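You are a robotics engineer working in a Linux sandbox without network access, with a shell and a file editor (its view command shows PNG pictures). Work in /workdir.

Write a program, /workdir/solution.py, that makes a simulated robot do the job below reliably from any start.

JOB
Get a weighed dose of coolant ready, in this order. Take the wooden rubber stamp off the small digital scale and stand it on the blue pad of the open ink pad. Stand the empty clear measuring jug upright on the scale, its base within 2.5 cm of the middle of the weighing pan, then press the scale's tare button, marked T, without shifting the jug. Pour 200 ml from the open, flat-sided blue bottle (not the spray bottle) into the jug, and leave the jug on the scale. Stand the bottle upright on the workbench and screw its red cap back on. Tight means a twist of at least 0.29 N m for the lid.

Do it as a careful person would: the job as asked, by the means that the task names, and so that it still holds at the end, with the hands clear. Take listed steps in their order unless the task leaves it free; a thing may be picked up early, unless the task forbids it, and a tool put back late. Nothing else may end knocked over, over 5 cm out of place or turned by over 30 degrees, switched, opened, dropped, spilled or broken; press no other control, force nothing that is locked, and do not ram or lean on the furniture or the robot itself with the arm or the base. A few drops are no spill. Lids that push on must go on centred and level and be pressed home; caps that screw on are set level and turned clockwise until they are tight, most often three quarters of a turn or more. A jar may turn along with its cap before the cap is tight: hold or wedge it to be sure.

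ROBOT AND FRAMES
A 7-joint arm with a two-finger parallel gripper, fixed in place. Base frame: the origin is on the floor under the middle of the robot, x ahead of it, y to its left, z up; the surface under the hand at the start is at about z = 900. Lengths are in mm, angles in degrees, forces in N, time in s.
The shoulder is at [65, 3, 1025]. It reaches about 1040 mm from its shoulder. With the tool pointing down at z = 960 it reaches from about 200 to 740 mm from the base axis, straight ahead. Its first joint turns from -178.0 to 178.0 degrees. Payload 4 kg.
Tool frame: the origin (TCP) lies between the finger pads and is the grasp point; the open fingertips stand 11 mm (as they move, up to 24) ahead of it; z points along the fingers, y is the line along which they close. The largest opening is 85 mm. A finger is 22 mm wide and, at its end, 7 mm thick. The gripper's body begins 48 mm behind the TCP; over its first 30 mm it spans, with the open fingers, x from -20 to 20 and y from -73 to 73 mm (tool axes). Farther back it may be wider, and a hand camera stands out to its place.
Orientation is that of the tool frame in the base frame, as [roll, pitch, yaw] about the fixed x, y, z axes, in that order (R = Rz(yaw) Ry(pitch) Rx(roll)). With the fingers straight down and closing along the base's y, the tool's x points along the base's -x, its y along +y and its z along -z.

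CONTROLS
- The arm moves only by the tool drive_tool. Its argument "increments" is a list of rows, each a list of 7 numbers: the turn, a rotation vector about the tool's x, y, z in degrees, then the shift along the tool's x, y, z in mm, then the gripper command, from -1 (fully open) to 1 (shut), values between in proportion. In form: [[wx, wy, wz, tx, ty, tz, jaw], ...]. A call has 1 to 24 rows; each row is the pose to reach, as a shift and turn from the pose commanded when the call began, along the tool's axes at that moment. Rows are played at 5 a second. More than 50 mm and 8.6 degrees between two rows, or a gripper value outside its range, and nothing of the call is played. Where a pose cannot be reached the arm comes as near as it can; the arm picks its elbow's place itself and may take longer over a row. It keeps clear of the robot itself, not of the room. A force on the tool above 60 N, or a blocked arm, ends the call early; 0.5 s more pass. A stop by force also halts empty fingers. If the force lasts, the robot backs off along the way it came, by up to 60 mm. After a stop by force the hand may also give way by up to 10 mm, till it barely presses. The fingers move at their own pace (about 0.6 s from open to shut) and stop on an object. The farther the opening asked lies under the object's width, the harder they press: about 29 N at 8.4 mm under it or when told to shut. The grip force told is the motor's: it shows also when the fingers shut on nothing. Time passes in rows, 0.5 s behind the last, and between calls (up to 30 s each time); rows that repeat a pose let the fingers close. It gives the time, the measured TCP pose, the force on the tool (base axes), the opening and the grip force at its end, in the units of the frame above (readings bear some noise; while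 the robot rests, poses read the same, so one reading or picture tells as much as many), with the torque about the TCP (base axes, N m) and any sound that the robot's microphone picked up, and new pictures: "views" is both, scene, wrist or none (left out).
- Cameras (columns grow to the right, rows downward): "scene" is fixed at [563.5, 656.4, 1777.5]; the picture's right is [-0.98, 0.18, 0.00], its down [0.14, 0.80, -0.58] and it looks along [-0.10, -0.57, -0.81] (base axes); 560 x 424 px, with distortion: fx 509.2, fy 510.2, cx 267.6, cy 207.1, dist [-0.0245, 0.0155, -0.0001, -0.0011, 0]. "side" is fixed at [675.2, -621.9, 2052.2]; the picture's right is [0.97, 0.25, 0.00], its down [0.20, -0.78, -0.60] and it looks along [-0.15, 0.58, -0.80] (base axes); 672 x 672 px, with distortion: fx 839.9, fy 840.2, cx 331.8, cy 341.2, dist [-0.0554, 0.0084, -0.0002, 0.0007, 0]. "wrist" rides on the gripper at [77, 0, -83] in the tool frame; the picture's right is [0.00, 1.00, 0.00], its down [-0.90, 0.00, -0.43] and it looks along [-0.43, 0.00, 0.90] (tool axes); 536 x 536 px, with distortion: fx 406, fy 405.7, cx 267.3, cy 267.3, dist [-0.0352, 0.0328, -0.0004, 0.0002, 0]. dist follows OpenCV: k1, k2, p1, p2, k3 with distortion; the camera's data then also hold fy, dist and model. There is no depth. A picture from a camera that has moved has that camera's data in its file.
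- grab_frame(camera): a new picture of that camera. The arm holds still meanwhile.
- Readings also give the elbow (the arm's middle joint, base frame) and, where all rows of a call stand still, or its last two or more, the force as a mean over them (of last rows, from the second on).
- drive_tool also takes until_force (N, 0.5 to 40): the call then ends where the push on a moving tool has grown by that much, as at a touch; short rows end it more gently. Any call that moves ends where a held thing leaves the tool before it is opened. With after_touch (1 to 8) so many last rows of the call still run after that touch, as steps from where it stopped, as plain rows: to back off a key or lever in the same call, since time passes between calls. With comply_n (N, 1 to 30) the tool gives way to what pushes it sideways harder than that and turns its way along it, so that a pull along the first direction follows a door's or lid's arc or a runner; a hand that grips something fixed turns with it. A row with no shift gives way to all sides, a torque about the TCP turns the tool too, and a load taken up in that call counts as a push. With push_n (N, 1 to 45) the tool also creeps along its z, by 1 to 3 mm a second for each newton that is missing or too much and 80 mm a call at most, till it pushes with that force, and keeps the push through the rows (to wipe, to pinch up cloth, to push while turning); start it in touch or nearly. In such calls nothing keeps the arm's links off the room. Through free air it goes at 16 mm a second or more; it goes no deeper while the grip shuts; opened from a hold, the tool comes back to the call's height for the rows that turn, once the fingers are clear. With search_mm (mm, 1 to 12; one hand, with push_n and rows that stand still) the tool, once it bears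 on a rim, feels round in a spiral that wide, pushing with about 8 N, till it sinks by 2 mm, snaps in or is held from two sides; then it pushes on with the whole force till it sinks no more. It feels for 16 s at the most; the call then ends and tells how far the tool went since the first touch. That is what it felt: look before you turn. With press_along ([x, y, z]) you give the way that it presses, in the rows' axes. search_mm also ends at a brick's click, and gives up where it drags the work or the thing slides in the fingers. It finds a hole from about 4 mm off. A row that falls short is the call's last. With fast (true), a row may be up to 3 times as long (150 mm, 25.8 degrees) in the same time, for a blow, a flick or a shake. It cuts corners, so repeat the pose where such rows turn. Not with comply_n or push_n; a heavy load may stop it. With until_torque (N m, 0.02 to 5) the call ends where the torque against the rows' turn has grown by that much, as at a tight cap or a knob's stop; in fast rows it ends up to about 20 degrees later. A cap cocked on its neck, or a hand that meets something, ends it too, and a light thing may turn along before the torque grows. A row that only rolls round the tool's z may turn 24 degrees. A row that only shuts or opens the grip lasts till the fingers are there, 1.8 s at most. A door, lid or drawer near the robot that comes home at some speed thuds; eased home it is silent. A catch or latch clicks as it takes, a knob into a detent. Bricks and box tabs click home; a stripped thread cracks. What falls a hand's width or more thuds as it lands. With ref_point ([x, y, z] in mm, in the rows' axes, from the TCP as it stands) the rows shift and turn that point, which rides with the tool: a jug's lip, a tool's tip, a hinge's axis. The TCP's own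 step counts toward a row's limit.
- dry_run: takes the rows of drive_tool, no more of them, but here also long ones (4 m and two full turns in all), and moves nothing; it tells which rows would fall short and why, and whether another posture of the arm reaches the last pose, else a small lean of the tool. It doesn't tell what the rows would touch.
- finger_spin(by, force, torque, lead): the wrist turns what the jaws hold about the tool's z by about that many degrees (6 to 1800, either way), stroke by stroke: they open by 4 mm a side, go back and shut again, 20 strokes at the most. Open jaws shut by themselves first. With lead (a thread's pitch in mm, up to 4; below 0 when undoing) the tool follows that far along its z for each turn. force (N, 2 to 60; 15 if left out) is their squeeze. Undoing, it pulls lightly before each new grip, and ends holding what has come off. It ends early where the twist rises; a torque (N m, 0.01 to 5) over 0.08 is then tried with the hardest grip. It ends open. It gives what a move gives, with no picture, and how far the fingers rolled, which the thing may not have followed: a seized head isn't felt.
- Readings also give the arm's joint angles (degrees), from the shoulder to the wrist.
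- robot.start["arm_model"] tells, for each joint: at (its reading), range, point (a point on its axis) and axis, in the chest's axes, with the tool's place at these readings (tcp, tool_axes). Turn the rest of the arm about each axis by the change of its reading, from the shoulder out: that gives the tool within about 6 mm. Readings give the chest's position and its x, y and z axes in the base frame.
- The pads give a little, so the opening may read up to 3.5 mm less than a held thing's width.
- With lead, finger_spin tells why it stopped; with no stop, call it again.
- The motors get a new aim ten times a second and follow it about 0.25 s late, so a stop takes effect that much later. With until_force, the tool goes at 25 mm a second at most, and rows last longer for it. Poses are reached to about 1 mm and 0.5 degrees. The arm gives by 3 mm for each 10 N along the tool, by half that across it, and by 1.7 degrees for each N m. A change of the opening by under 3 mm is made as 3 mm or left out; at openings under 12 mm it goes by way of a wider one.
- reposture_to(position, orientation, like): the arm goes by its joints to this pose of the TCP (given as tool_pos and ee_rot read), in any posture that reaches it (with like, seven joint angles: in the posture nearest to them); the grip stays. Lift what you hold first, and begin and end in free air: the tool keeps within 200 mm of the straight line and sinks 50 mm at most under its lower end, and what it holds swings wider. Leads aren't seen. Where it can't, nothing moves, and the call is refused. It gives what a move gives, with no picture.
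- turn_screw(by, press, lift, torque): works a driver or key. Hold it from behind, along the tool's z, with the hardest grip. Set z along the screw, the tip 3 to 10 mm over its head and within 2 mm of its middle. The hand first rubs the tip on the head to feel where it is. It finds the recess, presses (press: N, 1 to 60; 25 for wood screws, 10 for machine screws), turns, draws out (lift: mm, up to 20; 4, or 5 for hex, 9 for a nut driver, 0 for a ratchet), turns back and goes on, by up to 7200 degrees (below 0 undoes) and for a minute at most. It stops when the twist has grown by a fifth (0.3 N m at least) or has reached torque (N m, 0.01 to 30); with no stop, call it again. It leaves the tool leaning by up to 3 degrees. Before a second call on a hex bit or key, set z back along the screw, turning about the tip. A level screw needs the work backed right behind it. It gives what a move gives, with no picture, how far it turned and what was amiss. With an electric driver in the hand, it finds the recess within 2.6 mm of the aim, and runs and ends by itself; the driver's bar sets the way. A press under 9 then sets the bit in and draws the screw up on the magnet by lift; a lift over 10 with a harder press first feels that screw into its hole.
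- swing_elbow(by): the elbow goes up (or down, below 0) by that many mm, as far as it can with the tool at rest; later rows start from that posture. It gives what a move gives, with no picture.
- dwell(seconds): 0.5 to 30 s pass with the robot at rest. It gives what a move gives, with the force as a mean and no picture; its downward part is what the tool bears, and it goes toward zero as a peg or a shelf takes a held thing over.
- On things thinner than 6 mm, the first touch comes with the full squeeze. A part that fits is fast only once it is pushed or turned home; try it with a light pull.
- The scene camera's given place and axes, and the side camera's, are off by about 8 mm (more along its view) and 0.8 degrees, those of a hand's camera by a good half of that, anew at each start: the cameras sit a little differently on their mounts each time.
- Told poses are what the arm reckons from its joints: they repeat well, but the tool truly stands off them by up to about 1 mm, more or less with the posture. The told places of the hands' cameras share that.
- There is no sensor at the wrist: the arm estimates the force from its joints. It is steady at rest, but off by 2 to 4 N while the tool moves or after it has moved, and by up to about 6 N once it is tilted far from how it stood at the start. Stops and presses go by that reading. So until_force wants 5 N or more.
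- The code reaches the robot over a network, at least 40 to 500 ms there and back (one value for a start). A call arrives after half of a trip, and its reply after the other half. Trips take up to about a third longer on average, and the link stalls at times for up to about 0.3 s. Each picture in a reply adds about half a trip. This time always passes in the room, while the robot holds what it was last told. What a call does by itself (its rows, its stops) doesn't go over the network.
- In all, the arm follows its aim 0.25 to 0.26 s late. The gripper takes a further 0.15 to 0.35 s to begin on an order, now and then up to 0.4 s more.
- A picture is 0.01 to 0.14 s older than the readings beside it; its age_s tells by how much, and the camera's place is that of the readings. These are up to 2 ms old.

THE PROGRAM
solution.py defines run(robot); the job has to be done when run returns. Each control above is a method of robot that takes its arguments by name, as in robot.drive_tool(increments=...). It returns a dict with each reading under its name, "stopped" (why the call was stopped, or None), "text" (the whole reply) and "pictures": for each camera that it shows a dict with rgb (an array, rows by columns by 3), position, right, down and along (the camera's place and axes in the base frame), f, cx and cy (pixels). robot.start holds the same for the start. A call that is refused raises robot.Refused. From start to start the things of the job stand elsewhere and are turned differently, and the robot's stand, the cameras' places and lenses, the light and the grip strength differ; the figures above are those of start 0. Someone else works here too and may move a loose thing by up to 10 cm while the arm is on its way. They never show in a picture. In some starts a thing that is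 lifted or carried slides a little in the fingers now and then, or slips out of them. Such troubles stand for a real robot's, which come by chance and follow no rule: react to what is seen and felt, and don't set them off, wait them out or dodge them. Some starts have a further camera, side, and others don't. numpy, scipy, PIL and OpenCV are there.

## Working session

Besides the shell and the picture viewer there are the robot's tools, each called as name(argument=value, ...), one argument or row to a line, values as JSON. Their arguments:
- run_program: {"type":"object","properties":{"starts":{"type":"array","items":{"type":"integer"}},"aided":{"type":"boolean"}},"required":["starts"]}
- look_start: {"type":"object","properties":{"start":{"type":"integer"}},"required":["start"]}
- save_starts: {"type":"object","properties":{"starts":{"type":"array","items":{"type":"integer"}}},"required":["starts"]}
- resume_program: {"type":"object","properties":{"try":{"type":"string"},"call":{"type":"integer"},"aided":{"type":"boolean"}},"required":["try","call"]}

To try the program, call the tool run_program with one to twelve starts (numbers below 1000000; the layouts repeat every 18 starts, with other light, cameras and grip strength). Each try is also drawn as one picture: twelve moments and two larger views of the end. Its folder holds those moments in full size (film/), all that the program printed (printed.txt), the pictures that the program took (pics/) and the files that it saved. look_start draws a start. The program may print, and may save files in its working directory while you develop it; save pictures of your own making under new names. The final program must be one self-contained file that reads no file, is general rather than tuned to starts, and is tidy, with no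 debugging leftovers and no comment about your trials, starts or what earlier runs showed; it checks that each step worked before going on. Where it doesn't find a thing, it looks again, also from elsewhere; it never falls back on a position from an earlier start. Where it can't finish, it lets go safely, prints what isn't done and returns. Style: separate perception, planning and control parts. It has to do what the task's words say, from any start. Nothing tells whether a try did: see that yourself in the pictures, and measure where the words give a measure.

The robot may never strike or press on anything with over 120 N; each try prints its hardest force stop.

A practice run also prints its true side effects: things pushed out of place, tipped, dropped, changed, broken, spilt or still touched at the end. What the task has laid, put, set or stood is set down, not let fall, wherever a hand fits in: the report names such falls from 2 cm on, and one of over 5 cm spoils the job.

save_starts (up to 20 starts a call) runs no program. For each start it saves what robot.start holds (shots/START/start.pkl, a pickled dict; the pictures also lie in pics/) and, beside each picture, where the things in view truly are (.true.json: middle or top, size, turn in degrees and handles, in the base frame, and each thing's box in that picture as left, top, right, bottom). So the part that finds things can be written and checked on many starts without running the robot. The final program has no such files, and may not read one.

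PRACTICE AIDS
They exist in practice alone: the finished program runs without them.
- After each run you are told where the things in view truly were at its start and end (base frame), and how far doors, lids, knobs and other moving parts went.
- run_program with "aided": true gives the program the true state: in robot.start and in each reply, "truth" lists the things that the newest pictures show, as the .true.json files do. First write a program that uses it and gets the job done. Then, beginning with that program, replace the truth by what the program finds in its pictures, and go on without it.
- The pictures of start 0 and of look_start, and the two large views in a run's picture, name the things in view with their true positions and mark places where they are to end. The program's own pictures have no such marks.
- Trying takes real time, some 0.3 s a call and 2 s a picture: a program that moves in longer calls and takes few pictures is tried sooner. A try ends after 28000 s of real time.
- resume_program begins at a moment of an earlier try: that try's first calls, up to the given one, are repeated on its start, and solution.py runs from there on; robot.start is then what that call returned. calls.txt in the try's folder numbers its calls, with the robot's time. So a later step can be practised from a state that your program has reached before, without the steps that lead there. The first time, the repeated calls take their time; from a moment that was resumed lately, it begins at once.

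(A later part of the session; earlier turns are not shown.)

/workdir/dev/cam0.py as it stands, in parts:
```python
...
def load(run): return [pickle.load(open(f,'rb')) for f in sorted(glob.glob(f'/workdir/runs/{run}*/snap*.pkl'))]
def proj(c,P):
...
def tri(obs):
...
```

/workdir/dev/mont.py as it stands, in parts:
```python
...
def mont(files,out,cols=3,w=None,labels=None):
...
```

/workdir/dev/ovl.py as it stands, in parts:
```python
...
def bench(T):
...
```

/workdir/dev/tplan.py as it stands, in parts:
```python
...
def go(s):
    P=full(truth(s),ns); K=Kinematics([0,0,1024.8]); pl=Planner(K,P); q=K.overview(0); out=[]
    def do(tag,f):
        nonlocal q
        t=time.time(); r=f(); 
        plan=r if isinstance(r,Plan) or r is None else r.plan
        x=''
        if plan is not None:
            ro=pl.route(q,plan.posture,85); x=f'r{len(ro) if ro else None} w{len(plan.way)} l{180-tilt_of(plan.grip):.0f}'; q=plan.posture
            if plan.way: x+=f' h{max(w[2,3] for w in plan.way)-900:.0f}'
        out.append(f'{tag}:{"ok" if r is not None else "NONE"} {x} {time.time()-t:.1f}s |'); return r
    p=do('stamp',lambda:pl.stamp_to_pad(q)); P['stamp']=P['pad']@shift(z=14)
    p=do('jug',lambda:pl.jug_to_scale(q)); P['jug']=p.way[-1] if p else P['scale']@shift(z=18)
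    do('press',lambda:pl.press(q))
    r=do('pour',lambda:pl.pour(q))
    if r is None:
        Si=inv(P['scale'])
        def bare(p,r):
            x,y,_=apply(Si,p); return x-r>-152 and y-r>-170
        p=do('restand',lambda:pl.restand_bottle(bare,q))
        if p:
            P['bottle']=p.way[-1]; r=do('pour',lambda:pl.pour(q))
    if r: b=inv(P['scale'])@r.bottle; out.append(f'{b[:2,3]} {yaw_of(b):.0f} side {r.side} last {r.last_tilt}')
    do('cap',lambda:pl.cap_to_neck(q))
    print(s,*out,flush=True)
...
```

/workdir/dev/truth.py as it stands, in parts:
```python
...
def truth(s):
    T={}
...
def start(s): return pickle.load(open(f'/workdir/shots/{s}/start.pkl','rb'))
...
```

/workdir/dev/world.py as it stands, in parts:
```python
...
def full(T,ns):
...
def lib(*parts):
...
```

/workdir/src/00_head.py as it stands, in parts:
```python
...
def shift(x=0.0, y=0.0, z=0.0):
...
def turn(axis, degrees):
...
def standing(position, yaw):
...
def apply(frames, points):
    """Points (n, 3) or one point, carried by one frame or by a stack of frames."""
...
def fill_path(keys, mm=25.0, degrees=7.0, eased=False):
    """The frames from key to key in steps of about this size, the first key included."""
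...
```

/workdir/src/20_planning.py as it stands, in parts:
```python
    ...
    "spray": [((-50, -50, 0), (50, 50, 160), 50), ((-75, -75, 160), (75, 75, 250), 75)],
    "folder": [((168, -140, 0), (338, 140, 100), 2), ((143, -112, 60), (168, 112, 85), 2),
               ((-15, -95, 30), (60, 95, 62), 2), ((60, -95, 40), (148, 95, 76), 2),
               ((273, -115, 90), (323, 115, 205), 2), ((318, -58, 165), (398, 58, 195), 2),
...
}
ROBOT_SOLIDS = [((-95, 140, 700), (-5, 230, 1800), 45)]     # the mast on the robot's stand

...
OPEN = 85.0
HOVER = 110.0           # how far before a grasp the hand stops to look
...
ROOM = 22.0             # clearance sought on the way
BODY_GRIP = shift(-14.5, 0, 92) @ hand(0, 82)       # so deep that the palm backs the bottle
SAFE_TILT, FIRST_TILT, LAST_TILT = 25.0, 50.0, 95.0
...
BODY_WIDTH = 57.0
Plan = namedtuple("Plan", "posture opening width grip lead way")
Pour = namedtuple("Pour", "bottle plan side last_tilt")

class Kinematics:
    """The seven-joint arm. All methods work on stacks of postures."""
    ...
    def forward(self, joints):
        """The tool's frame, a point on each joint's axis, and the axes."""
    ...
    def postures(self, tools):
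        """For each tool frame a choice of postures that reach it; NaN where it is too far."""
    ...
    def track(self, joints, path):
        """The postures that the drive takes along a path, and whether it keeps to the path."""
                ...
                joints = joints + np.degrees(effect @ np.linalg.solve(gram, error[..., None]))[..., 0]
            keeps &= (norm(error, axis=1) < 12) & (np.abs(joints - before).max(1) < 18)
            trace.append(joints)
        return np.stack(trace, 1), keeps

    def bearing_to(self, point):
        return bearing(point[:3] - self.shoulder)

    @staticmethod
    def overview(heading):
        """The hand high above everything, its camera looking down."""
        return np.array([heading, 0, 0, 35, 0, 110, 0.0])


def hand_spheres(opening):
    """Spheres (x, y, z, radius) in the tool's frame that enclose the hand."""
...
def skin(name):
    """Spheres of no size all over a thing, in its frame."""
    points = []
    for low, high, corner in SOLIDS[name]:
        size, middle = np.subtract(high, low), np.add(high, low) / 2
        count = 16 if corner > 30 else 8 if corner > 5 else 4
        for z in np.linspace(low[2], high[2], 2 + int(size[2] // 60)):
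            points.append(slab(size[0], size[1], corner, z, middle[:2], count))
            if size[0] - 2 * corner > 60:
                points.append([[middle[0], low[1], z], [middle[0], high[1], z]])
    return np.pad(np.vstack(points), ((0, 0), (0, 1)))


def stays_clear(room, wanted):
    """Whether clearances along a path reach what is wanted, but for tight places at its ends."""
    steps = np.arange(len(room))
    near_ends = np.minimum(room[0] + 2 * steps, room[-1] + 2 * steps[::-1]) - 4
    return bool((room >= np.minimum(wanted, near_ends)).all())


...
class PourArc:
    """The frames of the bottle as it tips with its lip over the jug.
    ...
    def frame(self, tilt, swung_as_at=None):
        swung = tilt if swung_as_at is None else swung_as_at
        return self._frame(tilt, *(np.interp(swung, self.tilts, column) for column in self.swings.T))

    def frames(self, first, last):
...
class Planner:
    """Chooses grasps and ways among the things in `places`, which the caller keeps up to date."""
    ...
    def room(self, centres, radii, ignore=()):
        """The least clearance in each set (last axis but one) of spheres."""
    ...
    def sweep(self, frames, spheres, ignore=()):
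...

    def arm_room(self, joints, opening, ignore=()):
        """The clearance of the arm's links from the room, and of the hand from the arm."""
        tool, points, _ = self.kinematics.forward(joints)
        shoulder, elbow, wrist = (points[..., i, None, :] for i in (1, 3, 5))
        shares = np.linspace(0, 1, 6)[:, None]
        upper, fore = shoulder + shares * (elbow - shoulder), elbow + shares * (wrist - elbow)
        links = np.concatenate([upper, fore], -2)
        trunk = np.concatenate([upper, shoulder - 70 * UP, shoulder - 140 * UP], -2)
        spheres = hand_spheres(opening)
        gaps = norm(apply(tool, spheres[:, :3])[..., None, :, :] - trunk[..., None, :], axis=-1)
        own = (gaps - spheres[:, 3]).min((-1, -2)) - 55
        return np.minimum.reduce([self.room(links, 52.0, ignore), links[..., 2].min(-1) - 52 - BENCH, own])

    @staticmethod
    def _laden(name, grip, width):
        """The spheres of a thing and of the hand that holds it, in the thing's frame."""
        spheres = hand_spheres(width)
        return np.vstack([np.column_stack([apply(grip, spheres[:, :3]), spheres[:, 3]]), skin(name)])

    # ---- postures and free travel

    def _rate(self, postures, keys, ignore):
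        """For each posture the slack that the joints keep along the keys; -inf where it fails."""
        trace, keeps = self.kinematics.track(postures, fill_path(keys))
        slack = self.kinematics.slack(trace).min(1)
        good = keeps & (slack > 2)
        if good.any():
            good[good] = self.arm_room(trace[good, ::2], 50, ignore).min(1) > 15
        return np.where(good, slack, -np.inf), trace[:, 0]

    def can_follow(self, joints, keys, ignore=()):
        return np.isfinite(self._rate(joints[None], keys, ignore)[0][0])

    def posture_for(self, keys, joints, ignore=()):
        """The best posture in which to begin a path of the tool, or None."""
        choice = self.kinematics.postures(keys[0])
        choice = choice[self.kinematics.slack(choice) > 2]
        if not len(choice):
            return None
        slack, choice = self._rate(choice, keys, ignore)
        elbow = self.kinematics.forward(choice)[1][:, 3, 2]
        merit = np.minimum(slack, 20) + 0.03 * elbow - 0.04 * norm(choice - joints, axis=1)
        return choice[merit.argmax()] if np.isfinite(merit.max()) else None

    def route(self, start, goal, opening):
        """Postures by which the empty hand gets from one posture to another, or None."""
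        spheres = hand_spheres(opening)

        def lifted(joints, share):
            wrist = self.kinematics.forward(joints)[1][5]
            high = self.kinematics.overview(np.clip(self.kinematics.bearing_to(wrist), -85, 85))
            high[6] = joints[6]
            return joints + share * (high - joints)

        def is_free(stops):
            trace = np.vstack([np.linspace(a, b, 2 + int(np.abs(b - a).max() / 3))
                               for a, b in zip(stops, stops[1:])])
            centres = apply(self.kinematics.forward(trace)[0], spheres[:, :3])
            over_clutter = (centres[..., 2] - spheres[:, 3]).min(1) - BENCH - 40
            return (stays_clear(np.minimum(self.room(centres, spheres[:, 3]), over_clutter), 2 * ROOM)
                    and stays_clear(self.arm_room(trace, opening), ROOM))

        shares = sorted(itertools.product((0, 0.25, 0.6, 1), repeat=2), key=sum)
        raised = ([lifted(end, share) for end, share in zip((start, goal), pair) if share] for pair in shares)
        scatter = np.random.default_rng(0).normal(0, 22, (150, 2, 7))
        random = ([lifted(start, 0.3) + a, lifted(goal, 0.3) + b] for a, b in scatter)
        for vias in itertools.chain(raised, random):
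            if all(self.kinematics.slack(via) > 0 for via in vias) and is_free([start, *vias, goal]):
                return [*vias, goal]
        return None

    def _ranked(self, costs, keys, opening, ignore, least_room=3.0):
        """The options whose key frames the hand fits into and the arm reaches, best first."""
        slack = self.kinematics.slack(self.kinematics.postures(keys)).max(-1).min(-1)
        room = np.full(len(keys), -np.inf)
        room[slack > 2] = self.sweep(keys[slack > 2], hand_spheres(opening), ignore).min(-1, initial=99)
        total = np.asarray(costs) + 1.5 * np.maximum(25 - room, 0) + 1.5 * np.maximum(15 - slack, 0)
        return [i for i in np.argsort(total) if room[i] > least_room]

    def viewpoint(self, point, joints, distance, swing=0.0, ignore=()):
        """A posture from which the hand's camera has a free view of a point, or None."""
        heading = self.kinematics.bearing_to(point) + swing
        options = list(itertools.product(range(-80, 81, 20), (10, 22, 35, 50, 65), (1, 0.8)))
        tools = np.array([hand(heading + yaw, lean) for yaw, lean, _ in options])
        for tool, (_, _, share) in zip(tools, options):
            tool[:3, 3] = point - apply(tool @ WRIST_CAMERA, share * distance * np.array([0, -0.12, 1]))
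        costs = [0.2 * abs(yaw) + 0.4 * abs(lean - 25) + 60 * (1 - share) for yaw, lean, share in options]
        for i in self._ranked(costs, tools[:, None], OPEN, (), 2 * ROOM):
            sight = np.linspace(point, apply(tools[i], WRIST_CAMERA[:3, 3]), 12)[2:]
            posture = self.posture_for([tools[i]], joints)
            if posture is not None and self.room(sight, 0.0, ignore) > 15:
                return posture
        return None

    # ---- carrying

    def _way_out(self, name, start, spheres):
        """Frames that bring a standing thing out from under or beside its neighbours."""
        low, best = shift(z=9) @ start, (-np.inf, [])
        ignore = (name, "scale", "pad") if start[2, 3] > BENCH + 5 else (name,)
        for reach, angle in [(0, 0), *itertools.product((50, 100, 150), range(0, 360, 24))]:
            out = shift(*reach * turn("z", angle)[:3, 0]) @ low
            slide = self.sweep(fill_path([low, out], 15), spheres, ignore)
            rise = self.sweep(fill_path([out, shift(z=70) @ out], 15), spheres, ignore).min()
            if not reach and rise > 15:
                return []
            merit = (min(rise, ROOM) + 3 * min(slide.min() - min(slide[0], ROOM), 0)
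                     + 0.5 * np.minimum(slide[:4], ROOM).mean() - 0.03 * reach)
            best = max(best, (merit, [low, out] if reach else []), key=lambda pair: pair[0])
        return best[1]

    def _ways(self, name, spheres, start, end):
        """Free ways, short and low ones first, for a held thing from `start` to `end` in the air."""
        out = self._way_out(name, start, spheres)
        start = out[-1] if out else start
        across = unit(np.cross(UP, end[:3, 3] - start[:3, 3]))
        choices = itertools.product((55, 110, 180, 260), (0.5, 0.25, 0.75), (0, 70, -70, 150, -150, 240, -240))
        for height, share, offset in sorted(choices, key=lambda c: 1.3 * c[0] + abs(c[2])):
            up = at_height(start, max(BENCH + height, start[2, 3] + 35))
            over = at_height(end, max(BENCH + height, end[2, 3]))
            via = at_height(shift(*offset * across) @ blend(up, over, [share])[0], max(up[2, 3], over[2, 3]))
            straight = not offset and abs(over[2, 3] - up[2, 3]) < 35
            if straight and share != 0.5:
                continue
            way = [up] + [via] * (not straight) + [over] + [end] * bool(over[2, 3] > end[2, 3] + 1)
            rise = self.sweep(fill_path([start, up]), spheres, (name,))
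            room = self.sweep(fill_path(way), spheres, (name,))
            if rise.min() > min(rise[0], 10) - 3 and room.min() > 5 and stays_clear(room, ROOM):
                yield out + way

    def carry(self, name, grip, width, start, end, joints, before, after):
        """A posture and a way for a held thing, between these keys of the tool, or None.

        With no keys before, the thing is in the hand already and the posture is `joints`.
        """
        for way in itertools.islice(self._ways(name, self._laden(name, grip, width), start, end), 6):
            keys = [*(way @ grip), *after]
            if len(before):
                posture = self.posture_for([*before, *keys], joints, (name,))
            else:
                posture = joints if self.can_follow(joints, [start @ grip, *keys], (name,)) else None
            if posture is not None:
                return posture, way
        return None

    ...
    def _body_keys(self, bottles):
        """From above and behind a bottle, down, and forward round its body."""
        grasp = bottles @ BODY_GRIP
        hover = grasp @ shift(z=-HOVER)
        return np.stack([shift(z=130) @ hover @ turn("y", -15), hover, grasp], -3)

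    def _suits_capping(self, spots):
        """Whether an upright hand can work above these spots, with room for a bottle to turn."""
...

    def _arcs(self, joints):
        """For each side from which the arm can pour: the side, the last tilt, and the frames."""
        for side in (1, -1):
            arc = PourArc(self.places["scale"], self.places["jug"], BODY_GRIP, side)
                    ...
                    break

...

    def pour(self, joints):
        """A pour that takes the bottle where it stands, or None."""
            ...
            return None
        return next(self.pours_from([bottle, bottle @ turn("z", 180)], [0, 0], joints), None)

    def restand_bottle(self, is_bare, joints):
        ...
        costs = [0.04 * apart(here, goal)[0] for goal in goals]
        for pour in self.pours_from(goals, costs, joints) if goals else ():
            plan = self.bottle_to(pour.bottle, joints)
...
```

```bash
cd /workdir && python - <<'EOF'
p='src/20_planning.py'; s=open(p).read()
a=s.index("    @staticmethod\n    def _laden"); b=s.index("    def _ranked(self")
s=s[:a]+'''    # ---- postures and free travel

    def _follow(self, postures, keys, ignore):
        """Of these postures, those that get along the keys: their traces, and their least slack."""
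        trace, keeps = self.kinematics.track(postures, fill_path(keys))
        slack = self.kinematics.slack(trace).min(1)
        good = keeps & (slack > 2)
        if good.any():
            good[good] = self.arm_room(trace[good, ::2], ignore).min(1) > 15
        return trace[good], slack[good]

    def can_follow(self, joints, keys, ignore=()):
        return len(self._follow(joints[None], keys, ignore)[0]) > 0

    def _traces(self, keys, ignore):
        """All the ways in which the arm gets along the keys, and the merit of each."""
        choice = self.kinematics.postures(keys[0])
        traces, slack = self._follow(choice[self.kinematics.slack(choice) > 2], keys, ignore)
        return traces, np.minimum(slack, 20) + 0.03 * self.kinematics.forward(traces[:, 0])[1][:, 3, 2]

    def posture_for(self, keys, joints, ignore=()):
        """The best posture in which to begin a path of the tool, or None."""
        traces, merit = self._traces(keys, ignore)
        return traces[np.argmax(merit - 0.04 * norm(traces[:, 0] - joints, axis=1)), 0] if len(traces) else None

    def _route_faults(self, stops, spheres, ignore, upright):
        """By how much each of some routes fails in clearance, joint range or uprightness."""
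        shares = np.linspace(0, 1, int(np.clip(np.abs(np.diff(stops, axis=1)[..., :6]).max() / 4, 6, 30)))
        trace = np.concatenate([stops[:, [i]] + shares[:, None] * (stops[:, [i + 1]] - stops[:, [i]])
                                for i in range(stops.shape[1] - 1)], 1)
        tools = self.kinematics.forward(trace)[0]
        centres = apply(tools, spheres[:, :3])
        over_clutter = (centres[..., 2] - spheres[:, 3]).min(-1) - BENCH - 35
        measures = [(np.minimum(self.room(centres, spheres[:, 3], ignore), over_clutter), 2 * ROOM),
                    (self.arm_room(trace, ignore), ROOM), (self.kinematics.slack(trace), 4)]
        if upright is not None:
            measures.append((-np.degrees(np.arccos(np.clip(tools[..., 2, :3] @ upright, -1, 1))), -SAFE_TILT))
        fault = 0
        for value, wanted in measures:
            for end in (0, -1):
                wanted = np.minimum(wanted, value[:, [end]] + 0.4 * norm(trace - trace[:, [end]], axis=-1))
            fault = fault + np.maximum(wanted - value - 4, 0).max(1)
        return fault

    def route(self, start, goal, spheres, ignore=(), upright=None):
        """The postures by which the arm gets from one posture to another, or None.

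        `spheres` enclose the hand and its load; `upright` is a direction on the tool to keep up.
        """
        def lifted(joints, share):
            wrist = self.kinematics.forward(joints)[1][5]
            high = self.kinematics.overview(np.clip(self.kinematics.bearing_to(wrist), -85, 85))
            return joints + share * np.append((high - joints)[:6], 0)

        def judge(vias):
            stops = np.array([[start, *pair, goal] for pair in vias])
            faults = self._route_faults(stops, spheres, ignore, upright)
            return faults, 10 * faults + np.abs(np.diff(stops, axis=1)).max(2).sum(1)

        if not judge([[]])[0][0]:
            return [goal]
        vias = np.array([[lifted(start + part * (goal - start), a), lifted(goal + part * (start - goal), b)]
                         for part in (0, 0.3) for a, b in itertools.product((0.12, 0.3, 0.6, 1), repeat=2)])
        chance = np.random.default_rng(0)
        for spread in np.geomspace(16, 3, 14):
            faults, costs = judge(vias)
            if not faults.all():
                return [*vias[np.where(faults > 0, np.inf, costs).argmin()], goal]
            best = vias[np.argsort(costs)[:4]]
            vias = np.vstack([best[:1], best.mean(0) + chance.normal(0, spread, (31, 2, 7))])
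        return None

'''+s[b:]
s=s.replace('''    def arm_room(self, joints, opening, ignore=()):''','''    def arm_room(self, joints, ignore=()):''').replace('''        spheres = hand_spheres(opening)
        gaps =''','''        spheres = hand_spheres(OPEN / 2)
        gaps =''')
s=s.replace('''def stays_clear(room''','''def laden_spheres(name, grip, width):
    """Spheres in the tool's frame that enclose the hand and the thing in it."""
    return np.vstack([hand_spheres(width), np.pad(apply(inv(grip), skin(name)), ((0, 0), (0, 1)))])


def stays_clear(room''')
s=s.replace('"""Spheres of no size all over a thing, in its frame."""','"""Points all over a thing, in its frame."""').replace("    return np.pad(np.vstack(points), ((0, 0), (0, 1)))","    return np.vstack(points)")
s=s.replace("def _way_out(self, name, start, spheres):","def _way_out(self, name, grip, spheres, start):")
s=s.replace("fill_path([low, out], 15), spheres","fill_path([low, out], 15) @ grip, spheres").replace("@ out], 15), spheres","@ out], 15) @ grip, spheres")
s=s.replace("def _ways(self, name, spheres, start, end):","def _ways(self, name, grip, spheres, start, end):").replace("self._way_out(name, start, spheres)","self._way_out(name, grip, spheres, start)")
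s=s.replace("fill_path([start, up]), spheres","fill_path([start, up]) @ grip, spheres").replace("self.sweep(fill_path(way), spheres","self.sweep(fill_path(way) @ grip, spheres")
s=s.replace("self._ways(name, self._laden(name, grip, width), start, end)","self._ways(name, grip, laden_spheres(name, grip, width), start, end)")
s=s.replace('Pour = namedtuple("Pour", "bottle plan side last_tilt")','Pour = namedtuple("Pour", "bottle plan route side last_tilt")')
a=s.index("    def _arcs(self"); b=s.index("    def pour(self")
s=s[:a]+'''    def _pouring_postures(self):
        """The postures from which the arm can tip the bottle, each with merit, side and last tilt."""
        for side in (1, -1):
            arc = PourArc(self.places["scale"], self.places["jug"], BODY_GRIP, side)
            for last in np.arange(LAST_TILT, 79, -3):
                tools = arc.frames(SAFE_TILT, last) @ BODY_GRIP
                traces, merits = self._traces(tools, ("bottle",))
                if len(traces) and self.sweep(tools, hand_spheres(BODY_WIDTH), ("bottle",)).min() > 10:
                    yield from ((trace[0], merit + last, side, last) for trace, merit in zip(traces, merits))
                    break

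    def pours_from(self, bottles, costs):
        """Pours, best first, for those frames of the bottle at which the hand can take its body."""
        keys, pouring = self._body_keys(np.array(bottles)), list(self._pouring_postures())
        spheres = laden_spheres("bottle", BODY_GRIP, BODY_WIDTH)
        for i in self._ranked(costs, keys, OPEN, ("bottle",), 15.0)[:20]:
            lifted = shift(z=110) @ bottles[i]
            taking = zip(*self._traces([*keys[i], lifted @ BODY_GRIP], ("bottle",)))
            pairs = sorted(itertools.product(taking, pouring),
                           key=lambda pair: 0.15 * norm(pair[0][0][-1] - pair[1][0]) - pair[0][1] - pair[1][1])
            for (trace, _), (posture, _, side, last) in pairs[:1]:
                route = self.route(trace[-1], posture, spheres, ("bottle",), BODY_GRIP[2, :3])
                if route:
                    plan = Plan(trace[0], OPEN, BODY_WIDTH, BODY_GRIP, [keys[i, 0]], [lifted])
                    yield Pour(bottles[i], plan, route, side, last)

'''+s[b:]
s=s.replace("def pour(self, joints):","def pour(self):").replace("[0, 0], joints), None)","[0, 0]), None)").replace("self.pours_from(goals, costs, joints)","self.pours_from(goals, costs)")
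open(p,'w').write(s)
p='dev/tplan.py'; s=open(p).read()
s=s.replace("pl.pour(q)","pl.pour()").replace("plan.posture,85)","plan.posture,hand_spheres(85))").replace("last {r.last_tilt}","last {r.last_tilt} R{len(r.route)}")
open(p,'w').write(s)
EOF
timeout 550 python dev/tplan.py
```

```text
0 stamp:ok r1 w3 l12 h84 0.1s | jug:ok r1 w5 l24 h63 0.2s | press:ok r3 w0 l12 0.1s | pour:NONE  0.0s | restand:ok r3 w4 l12 h55 0.3s | pour:ok r3 w1 l82 h110 0.2s | [ -7. 244.] -30 side 1 last 95.0 R3 cap:ok r3 w3 l0 h248 0.1s |
1 stamp:ok r1 w3 l36 h84 0.1s | jug:ok r1 w3 l13 h63 0.1s | press:ok r3 w0 l12 0.1s | pour:NONE  0.0s | restand:ok r3 w4 l0 h55 0.7s | pour:ok r1 w1 l82 h110 0.5s | [-32. 218.] -30 side 1 last 95.0 R3 cap:ok r3 w3 l0 h248 0.1s |
2 stamp:ok r1 w3 l0 h84 0.1s | jug:ok r1 w6 l35 h110 4.7s | press:ok r3 w0 l12 0.1s | pour:NONE  0.1s | restand:ok r3 w4 l0 h55 0.2s | pour:ok r1 w1 l82 h110 0.1s | [-31. 214.] -45 side 1 last 95.0 R1 cap:ok r3 w3 l0 h248 0.1s |
3 stamp:ok r1 w3 l24 h84 0.1s | jug:ok r1 w3 l13 h63 0.1s | press:ok r3 w0 l12 0.1s | pour:NONE  0.1s | restand:ok r3 w4 l12 h55 1.0s | pour:ok r1 w1 l82 h110 0.8s | [  1. 181.] 0 side -1 last 95.0 R3 cap:ok r1 w3 l0 h248 0.0s |
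4 stamp:ok r1 w3 l36 h84 0.1s | jug:ok r3 w4 l24 h63 0.1s | press:ok r3 w0 l12 0.1s | pour:NONE  0.0s | restand:ok r3 w4 l12 h55 0.7s | pour:ok r1 w1 l82 h110 0.5s | [ 69. 263.] 30 side 1 last 89.0 R3 cap:ok r3 w3 l0 h248 0.1s |
5 stamp:ok r3 w3 l36 h84 0.1s | jug:ok r3 w3 l13 h63 0.1s | press:ok r3 w0 l12 0.1s | pour:ok r1 w1 l82 h110 0.5s | [-16. 184.] 25 side 1 last 86.0 R3 cap:ok r3 w3 l0 h248 0.1s |
6 stamp:ok r3 w3 l45 h84 0.1s | jug:ok r3 w4 l13 h63 0.1s | press:ok r3 w0 l12 0.1s | pour:NONE  0.1s | restand:ok r3 w4 l12 h55 0.6s | pour:ok r1 w1 l82 h110 0.4s | [-25. 166.] 15 side 1 last 89.0 R3 cap:ok r3 w3 l0 h248 0.1s |
7 stamp:ok r1 w3 l0 h84 0.1s | jug:ok r1 w5 l35 h63 0.6s | press:ok r3 w0 l12 0.1s | pour:NONE  0.0s | restand:ok r3 w6 l12 h55 0.6s | pour:ok r1 w1 l82 h110 0.3s | [  2. 250.] 135 side -1 last 95.0 R3 cap:ok r1 w5 l0 h248 0.1s |
8 stamp:ok r1 w3 l36 h84 0.1s | jug:ok r1 w3 l24 h63 0.1s | press:ok r3 w0 l12 0.1s | pour:NONE  0.1s | restand:ok r3 w4 l12 h55 0.6s | pour:ok r1 w1 l82 h110 0.5s | [ 35. 255.] 30 side 1 last 89.0 R3 cap:ok r3 w3 l0 h248 0.1s |
9 stamp:ok r1 w3 l0 h84 0.1s | jug:ok r1 w6 l35 h110 0.5s | press:ok r3 w0 l12 0.1s | pour:NONE  0.0s | restand:NONE  11.4s | cap:ok r3 w3 l0 h248 0.1s |
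10 stamp:ok r1 w3 l24 h84 0.1s | jug:ok r3 w5 l35 h63 2.4s | press:ok r3 w0 l12 0.1s | pour:NONE  0.0s | restand:NONE  0.4s | cap:ok r3 w5 l0 h248 0.1s |
11 stamp:ok r1 w3 l24 h84 0.1s | jug:ok r1 w4 l24 h63 0.1s | press:ok r3 w0 l12 0.1s | pour:NONE  0.1s | restand:ok r3 w4 l12 h55 0.5s | pour:ok r1 w1 l82 h110 0.4s | [-24. 187.] 30 side 1 last 89.0 R3 cap:ok r3 w3 l0 h248 0.1s |
12 stamp:ok r1 w3 l24 h84 0.1s | jug:ok r1 w5 l24 h63 0.2s | press:ok r3 w0 l12 0.1s | pour:NONE  0.1s | restand:ok r3 w4 l0 h55 0.9s | pour:ok r1 w1 l82 h110 0.8s | [-22. 199.] 45 side 1 last 95.0 R3 cap:ok r3 w3 l0 h248 0.1s |
13 stamp:ok r1 w3 l0 h84 0.1s | jug:ok r1 w7 l24 h110 0.2s | press:ok r3 w0 l12 0.1s | pour:NONE  0.0s | restand:ok r3 w6 l24 h55 0.8s | pour:ok r1 w1 l82 h110 0.5s | [ 28. 249.] 0 side -1 last 95.0 R3 cap:ok r1 w3 l0 h248 0.0s |
14 stamp:ok r1 w3 l12 h84 0.1s | jug:ok r3 w5 l13 h180 0.2s | press:ok r3 w0 l12 0.1s | pour:NONE  0.0s | restand:ok r3 w6 l12 h55 0.8s | pour:ok r1 w1 l82 h110 0.6s | [ 37. 202.] 15 side 1 last 89.0 R3 cap:ok r3 w3 l0 h248 0.1s |
15 stamp:ok r1 w3 l24 h84 0.1s | jug:ok r1 w5 l13 h63 0.2s | press:ok r3 w0 l12 0.1s | pour:NONE  0.0s | restand:ok r3 w4 l0 h55 0.7s | pour:ok r1 w1 l82 h110 0.5s | [-28. 228.] 30 side 1 last 89.0 R3 cap:ok r3 w3 l0 h248 0.1s |
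16 stamp:ok r1 w3 l24 h84 0.1s | jug:ok r1 w6 l24 h63 0.2s | press:ok r3 w0 l12 0.1s | pour:NONE  0.1s | restand:ok r3 w4 l12 h55 0.3s | pour:ok r1 w1 l82 h110 0.1s | [-72. 174.] -60 side 1 last 95.0 R1 cap:ok r3 w3 l0 h248 0.1s |
17 stamp:ok r1 w3 l36 h84 0.1s | jug:ok r3 w4 l24 h63 0.4s | press:ok r3 w0 l12 0.1s | pour:NONE  0.1s | restand:ok r3 w4 l12 h55 0.7s | pour:ok r1 w1 l82 h110 0.6s | [-35. 175.] 30 side 1 last 89.0 R3 cap:ok r3 w3 l0 h248 0.1s |
```

```bash
cd /workdir && cat > tmp/t5.py <<'EOF'
import sys; sys.path.insert(0,'/workdir/dev')
from cam0 import *; from mont import mont; from ba import fixc; from ovl import *
x=np.load('tmp/cal0.npy')
B=[((30,350,0),(200,372,100)),((30,608,0),(200,630,100)),((-150,445,33),(-126,535,57)),((5,378,60),(30,602,85)),((135,375,90),(185,605,205)),((180,432,165),(260,548,195))]
ims=[]
for s,cam in [(0,'side'),(6,'side'),(4,'wrist'),(5,'wrist'),(6,'wrist'),(8,'wrist')]:
    T=truth(s);c=start(s)['pictures'][cam];f,_=bench(T);k=2 if cam=='side' else 1
    im=cv2.resize(c['rgb'][:,:,::-1],None,fx=k,fy=k,interpolation=cv2.INTER_CUBIC)
    for lo,hi in B: box(im,c,f,lo,hi,(0,255,0),k)
    for y in (405,575):
        u=(proj(c,f([(-138,y,45),(10,y,62)]))+.5)*k; cv2.line(im,tuple(u[0].astype(int)),tuple(u[1].astype(int)),(0,0,255),1)
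    if cam=='side':
        u=(proj(c,f([40,490,80]))*k).astype(int); im=im[max(0,u[1]-268):u[1]+268,max(0,u[0]-268):u[0]+268]
    ims.append(im)
mont(ims,'tmp/a.png',3)
EOF
python tmp/t5.py
```

```text
(no output)
```

View /workdir/tmp/a.png

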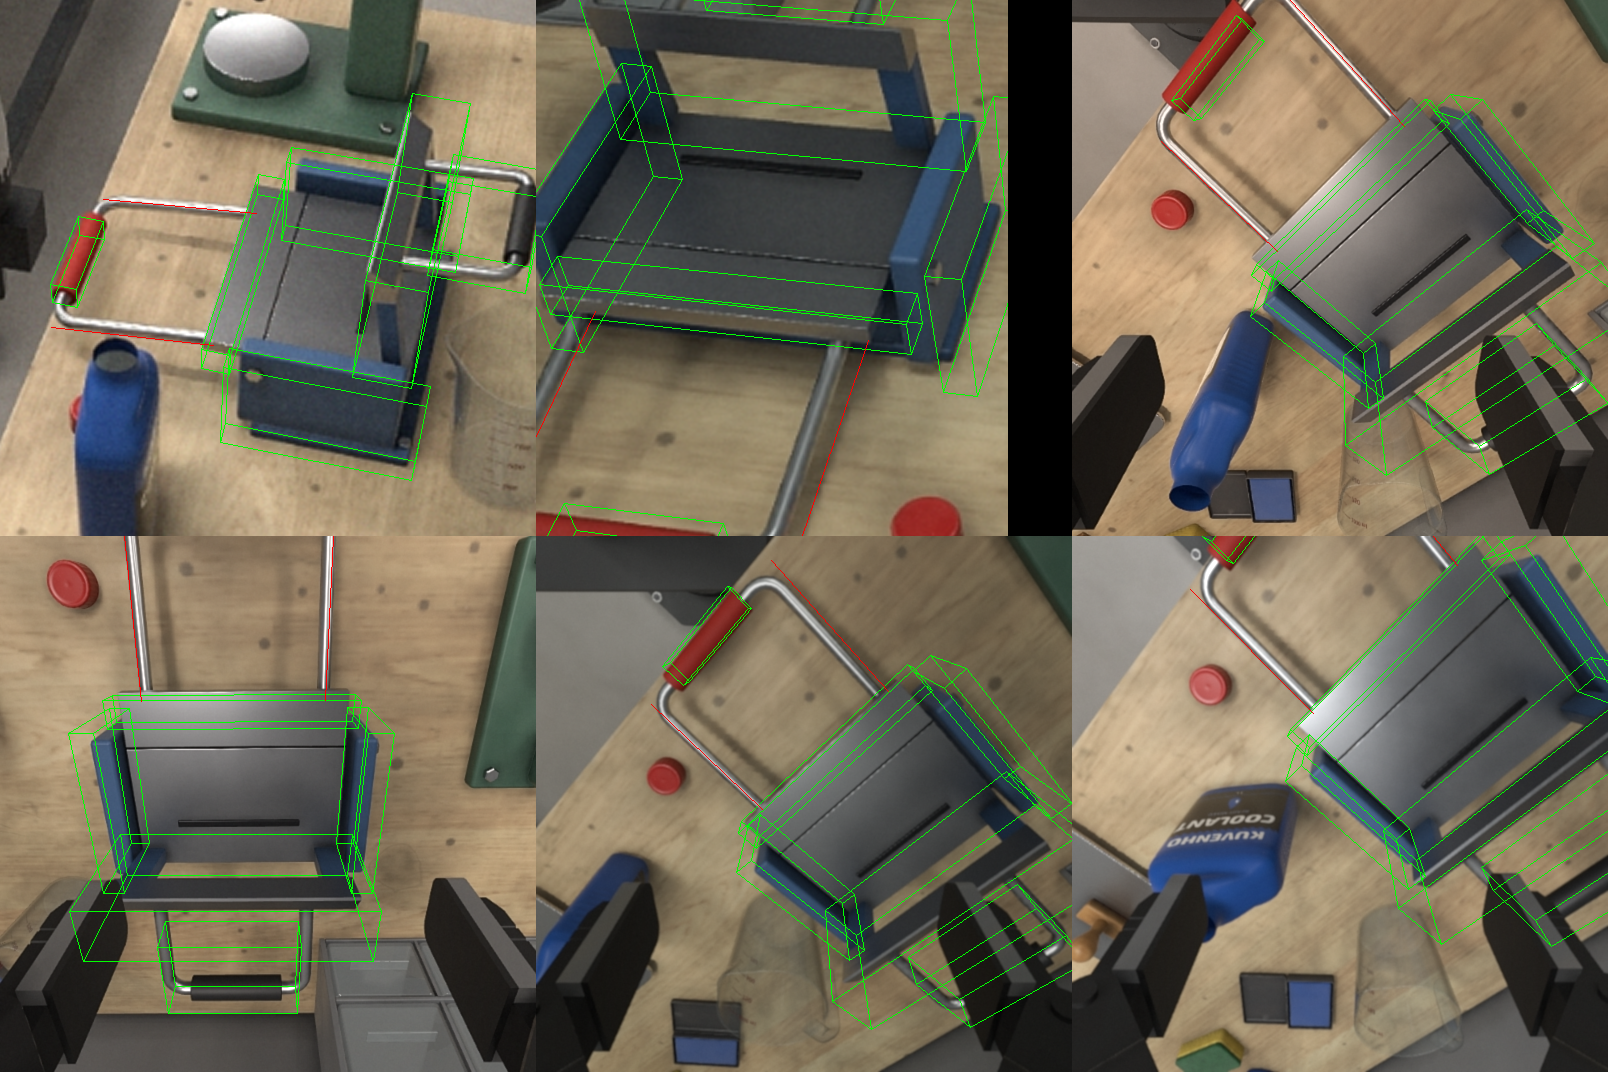

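```bash
cd /workdir && python - <<'EOF'
p='src/20_planning.py'; s=open(p).read()
s=s.replace('''[((168, -140, 0), (338, 140, 100), 2), ((143, -112, 60), (168, 112, 85), 2),
               ((-15, -95, 30), (60, 95, 62), 2), ((60, -95, 40), (148, 95, 76), 2),''','''[((178, -140, 0), (332, 140, 97), 2), ((143, -112, 60), (178, 112, 85), 2),
               ((-14, -87, 30), (14, 87, 58), 2), ((0, -87, 35), (148, -73, 66), 2),
               ((0, 73, 35), (148, 87, 66), 2),''')
s=s.replace('''        hover = grasp @ shift(z=-HOVER)
        return np.stack([shift(z=130) @ hover @ turn("y", -15), hover, grasp], -3)''','''        hover = shift(z=40) @ grasp @ shift(z=-HOVER)
        return np.stack([shift(z=90) @ hover @ turn("y", -15), hover, grasp], -3)''')
open(p,'w').write(s)
EOF
timeout 550 python dev/tplan.py | sed 's/stamp.*press/press/'
```

```text
0 press:ok r3 w0 l12 0.1s | pour:NONE  0.0s | restand:ok r3 w4 l12 h55 0.3s | pour:ok r3 w1 l82 h110 0.2s | [ -7. 244.] -30 side 1 last 95.0 R3 cap:ok r3 w3 l0 h248 0.1s |
1 press:ok r3 w0 l12 0.1s | pour:NONE  0.0s | restand:ok r3 w4 l0 h55 0.7s | pour:ok r1 w1 l82 h110 0.6s | [-32. 218.] -30 side 1 last 95.0 R3 cap:ok r3 w3 l0 h248 0.1s |
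2 press:ok r3 w0 l12 0.1s | pour:ok r3 w1 l82 h110 0.2s | [-66. 178.] -70 side 1 last 95.0 R1 cap:ok r3 w3 l0 h248 0.1s |
3 press:ok r3 w0 l12 0.1s | pour:NONE  0.1s | restand:ok r3 w4 l12 h55 1.1s | pour:ok r1 w1 l82 h110 0.7s | [  1. 181.] 0 side -1 last 95.0 R3 cap:ok r1 w3 l0 h248 0.0s |
4 press:ok r3 w0 l12 0.1s | pour:NONE  0.0s | restand:ok r3 w4 l12 h55 0.5s | pour:ok r1 w1 l82 h110 0.4s | [ 69. 263.] 30 side 1 last 89.0 R3 cap:ok r3 w3 l0 h248 0.1s |
5 press:ok r3 w0 l12 0.1s | pour:ok r1 w1 l82 h110 0.6s | [-16. 184.] 25 side 1 last 86.0 R3 cap:ok r3 w3 l0 h248 0.1s |
6 press:ok r3 w0 l12 0.1s | pour:NONE  0.1s | restand:ok r3 w4 l12 h55 0.5s | pour:ok r1 w1 l82 h110 0.4s | [-25. 166.] 15 side 1 last 89.0 R3 cap:ok r3 w3 l0 h248 0.1s |
7 press:ok r3 w0 l12 0.1s | pour:NONE  0.0s | restand:ok r3 w6 l12 h55 0.6s | pour:ok r1 w1 l82 h110 0.4s | [  2. 250.] 135 side -1 last 95.0 R3 cap:ok r1 w5 l0 h248 0.1s |
8 press:ok r3 w0 l12 0.1s | pour:NONE  0.1s | restand:ok r3 w4 l12 h55 0.6s | pour:ok r1 w1 l82 h110 0.5s | [ 35. 255.] 30 side 1 last 89.0 R3 cap:ok r3 w3 l0 h248 0.1s |
9 press:ok r3 w0 l12 0.1s | pour:NONE  0.0s | restand:NONE  17.9s | cap:ok r3 w3 l0 h248 0.1s |
10 press:ok r3 w0 l12 0.1s | pour:NONE  0.0s | restand:NONE  0.3s | cap:ok r3 w5 l0 h248 0.1s |
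11 press:ok r3 w0 l12 0.1s | pour:NONE  0.1s | restand:ok r3 w4 l12 h55 0.7s | pour:ok r1 w1 l82 h110 0.6s | [-24. 187.] 30 side 1 last 89.0 R3 cap:ok r3 w3 l0 h248 0.1s |
12 press:ok r3 w0 l12 0.1s | pour:NONE  0.1s | restand:ok r3 w4 l0 h55 0.8s | pour:ok r1 w1 l82 h110 0.7s | [-75. 216.] 60 side 1 last 95.0 R3 cap:ok r3 w3 l0 h248 0.1s |
13 press:ok r3 w0 l12 0.1s | pour:NONE  0.0s | restand:ok r3 w6 l24 h55 1.0s | pour:ok r1 w1 l82 h110 0.6s | [ 28. 249.] 0 side -1 last 95.0 R3 cap:ok r1 w3 l0 h248 0.0s |
14 press:ok r3 w0 l12 0.1s | pour:NONE  0.0s | restand:ok r3 w6 l12 h55 0.7s | pour:ok r1 w1 l82 h110 0.5s | [ 37. 202.] 15 side 1 last 89.0 R3 cap:ok r3 w3 l0 h248 0.1s |
15 press:ok r3 w0 l12 0.1s | pour:NONE  0.0s | restand:ok r3 w4 l0 h55 0.5s | pour:ok r1 w1 l82 h110 0.4s | [-28. 228.] 45 side 1 last 89.0 R3 cap:ok r3 w3 l0 h248 0.1s |
16 press:ok r3 w0 l12 0.1s | pour:NONE  0.1s | restand:ok r3 w4 l12 h55 0.2s | pour:ok r3 w1 l82 h110 0.1s | [-72. 209.] -60 side 1 last 95.0 R1 cap:ok r3 w3 l0 h248 0.1s |
17 press:ok r3 w0 l12 0.1s | pour:NONE  0.1s | restand:ok r3 w4 l12 h55 0.8s | pour:ok r1 w1 l82 h110 0.6s | [-35. 175.] 30 side 1 last 89.0 R3 cap:ok r3 w3 l0 h248 0.1s |
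```

```bash
cd /workdir && cat > tmp/t6.py <<'EOF'
import sys,time; sys.path.insert(0,'/workdir/dev')
from world import *; from truth import *
ns=lib('00','20'); globals().update(ns)
np.set_printoptions(precision=0,suppress=True,linewidth=200)
K=Kinematics([0,0,1024.8])
for s in (9,10):
    P=full(truth(s),ns); pl=Planner(K,P); P['jug']=P['scale']@shift(z=18); P['stamp']=P['pad']@shift(z=14)
    print(s,[(x[2],x[3]) for x in pl._pouring_postures()][::3], 'mast',apply(inv(P['scale']),(-50,185,900)))
    for xy in((-60,170),(0,170),(40,230)):
      H=list(range(-105,91,15))
      B=np.array([P['scale']@standing((*xy,0),h) for h in H]); keys=pl._body_keys(B)
      print(xy,pl._suits_capping(B[:1,:3,3])); print(' H    ',np.array(H,float)); print(' slack',K.slack(K.postures(keys)).max(-1).min(-1)); print(' room ',pl.sweep(keys,hand_spheres(85),('bottle',)).min(-1))
      print(' n',[len(pl._traces([*k,shift(z=110)@k[2]],('bottle',))[0]) for k in keys])
EOF
python tmp/t6.py; python dev/mont.py tmp/a.png 3 530 shots/9/pics/000_scene.png shots/10/pics/000_scene.png shots/9/pics/000_side.png shots/2/pics/000_scene.png shots/7/pics/000_side.png shots/16/pics/000_side.png
```

```text
9 [(1, np.float64(95.0))] mast [-319.  286.    0.]
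(-60, 170) [ True]
 H     [-105.  -90.  -75.  -60.  -45.  -30.  -15.    0.   15.   30.   45.   60.   75.   90.]
 slack [-14.   2.  17.  29.  16.   2. -13. -99. -99. -99. -16.  -1.  13.  27.]
 room  [-18.  15.  15.  33.   5. -59. -48.  21.  59.  42.  27.  -1. -33. -44.]
 n [0, 0, 0, 11, 3, 0, 0, 0, 0, 0, 0, 0, 22, 22]
(0, 170) [ True]
 H     [-105.  -90.  -75.  -60.  -45.  -30.  -15.    0.   15.   30.   45.   60.   75.   90.]
 slack [-22.   0.  18.  34.  20.   5. -11. -99. -99. -27.  -8.   7.  22.  33.]
 room  [-36. -10.  15.  18.  39. -45. -71.  11.  27.  13. -15. -33. -59. -69.]
 n [0, 0, 0, 0, 5, 0, 0, 0, 0, 0, 0, 22, 24, 21]
(40, 230) [ True]
 H     [-105.  -90.  -75.  -60.  -45.  -30.  -15.    0.   15.   30.   45.   60.   75.   90.]
 slack [-99. -25.   7.  27.  33.  18.   2. -15. -99. -99.  -9.   7.  22.  38.]
 room  [-48. -31. -15.   1.  13.  27. -50. -37.  43.  43.   0. -31. -79. -61.]
 n [0, 0, 0, 0, 5, 2, 0, 0, 0, 0, 0, 0, 0, 0]
10 [] mast [-369.  236.    0.]
(-60, 170) [ True]
 H     [-105.  -90.  -75.  -60.  -45.  -30.  -15.    0.   15.   30.   45.   60.   75.   90.]
 slack [-99. -11.   9.  27.  28.  13.  -2. -19. -99. -99. -16.  -0.  15.  30.]
 room  [-18.  15.  15.  33.  71.  -6. -88. -38.  44.  42.  27.  -1. -33. -44.]
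 n [0, 0, 0, 0, 12, 0, 0, 0, 0, 0, 0, 0, 23, 20]
(0, 170) [ True]
 H     [-105.  -90.  -75.  -60.  -45.  -30.  -15.    0.   15.   30.   45.   60.   75.   90.]
 slack [-99. -22.   8.  29.  33.  17.   2. -17. -99. -31.  -6.   9.  25.  39.]
 room  [-36. -10.  15.  18.  48.  26. -58. -28.  27.  13. -15. -33. -59. -69.]
 n [0, 0, 0, 0, 2, 0, 0, 0, 0, 0, 0, 17, 26, 20]
(40, 230) [ True]
 H     [-105.  -90.  -75.  -60.  -45.  -30.  -15.    0.   15.   30.   45.   60.   75.   90.]
 slack [-99. -99. -15.  19.  42.  30.  15.  -5. -26. -30.  -8.  12.  28.  45.]
 room  [-48. -31. -15.   1.  13.  28.  -4. -99.   8.  43.   0. -31. -79. -61.]
 n [0, 0, 0, 0, 0, 7, 0, 0, 0, 0, 0, 0, 0, 0]
```

View /workdir/tmp/a.png

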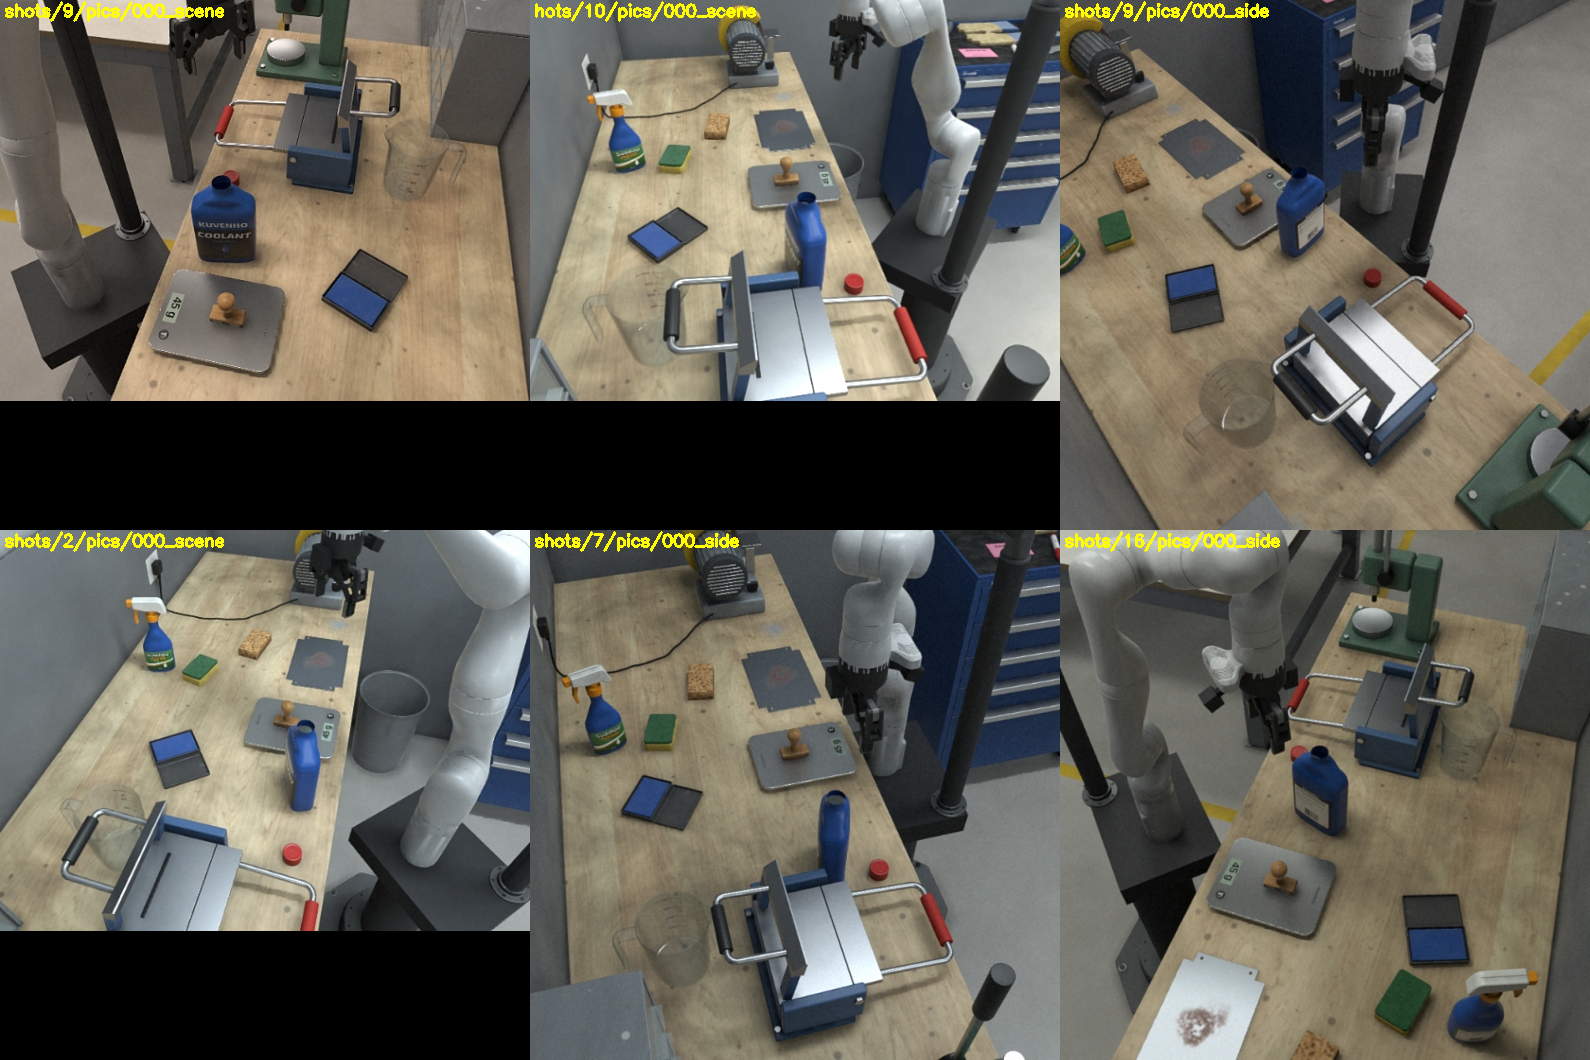

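```bash
cd /workdir && python - <<'EOF'
p='src/20_planning.py'; s=open(p).read()
s=s.replace('''        swung = tilt if swung_as_at is None else swung_as_at
''','''        swung = max(tilt, 1.6 * FIRST_TILT - 0.6 * tilt - 3) if swung_as_at is None else swung_as_at
''')
s=s.replace("ROBOT_SOLIDS = [((-95, 140, 700), (-5, 230, 1800), 45)]","ROBOT_SOLIDS = [((-84, 151, 700), (-16, 219, 1800), 34)]")
open(p,'w').write(s)
EOF
timeout 550 python dev/tplan.py 9 10 0 1 7 | sed 's/stamp.*press/press/'
cat > tmp/t7.py <<'EOF'
import sys; sys.path.insert(0,'/workdir/dev')
from cam0 import *; from truth import *
k=560/530;k2=672/530
obs=[(start(9)['pictures']['scene'],(133*k,226*k)),(start(10)['pictures']['scene'],((955-530)*k,283*k)),(start(9)['pictures']['side'],((1417-1060)*k2,250*k2)),(start(7)['pictures']['side'],((950-530)*k2,(803-530)*k2)),(start(16)['pictures']['side'],((1099-1060)*k2,(793-530)*k2))]
print(tri(obs))
for c,uv in obs: print(proj(c,tri(obs)).round(),np.round(uv),proj(c,tri(obs)+[0,0,500]).round()/(k if c['f']<600 else k2))
EOF
python tmp/t7.py
```

```text
9 press:ok r3 w0 l12 0.1s | pour:NONE  0.0s | restand:NONE  25.8s | cap:ok r3 w3 l0 h248 0.1s |
10 press:ok r3 w0 l12 0.1s | pour:NONE  0.0s | restand:NONE  22.2s | cap:ok r3 w5 l0 h248 0.1s |
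0 press:ok r3 w0 l12 0.1s | pour:NONE  0.0s | restand:ok r3 w4 l12 h55 0.2s | pour:ok r3 w1 l82 h110 0.1s | [ -7. 244.] -30 side 1 last 95.0 R1 cap:ok r3 w3 l0 h248 0.1s |
1 press:ok r3 w0 l12 0.1s | pour:NONE  0.0s | restand:ok r3 w4 l0 h55 0.2s | pour:ok r1 w1 l82 h110 0.1s | [-57. 218.] -45 side 1 last 95.0 R1 cap:ok r3 w3 l0 h248 0.1s |
7 press:ok r3 w0 l12 0.1s | pour:NONE  0.0s | restand:ok r3 w6 l12 h55 0.6s | pour:ok r1 w1 l82 h110 0.3s | [  2. 250.] 135 side -1 last 95.0 R3 cap:ok r1 w5 l0 h248 0.1s |
[-54.79337431 181.55557726 738.7894676 ]
[137. 235.] [141. 239.] [76.66071429 51.10714286]
[444. 295.] [449. 299.] [485.51785714  95.58928571]
[450. 325.] [453. 317.] [476.05357143 113.57142857]
[530. 344.] [533. 346.] [463.75       103.31845238]
[ 43. 336.] [ 49. 333.] [-35.49107143 104.10714286]
```

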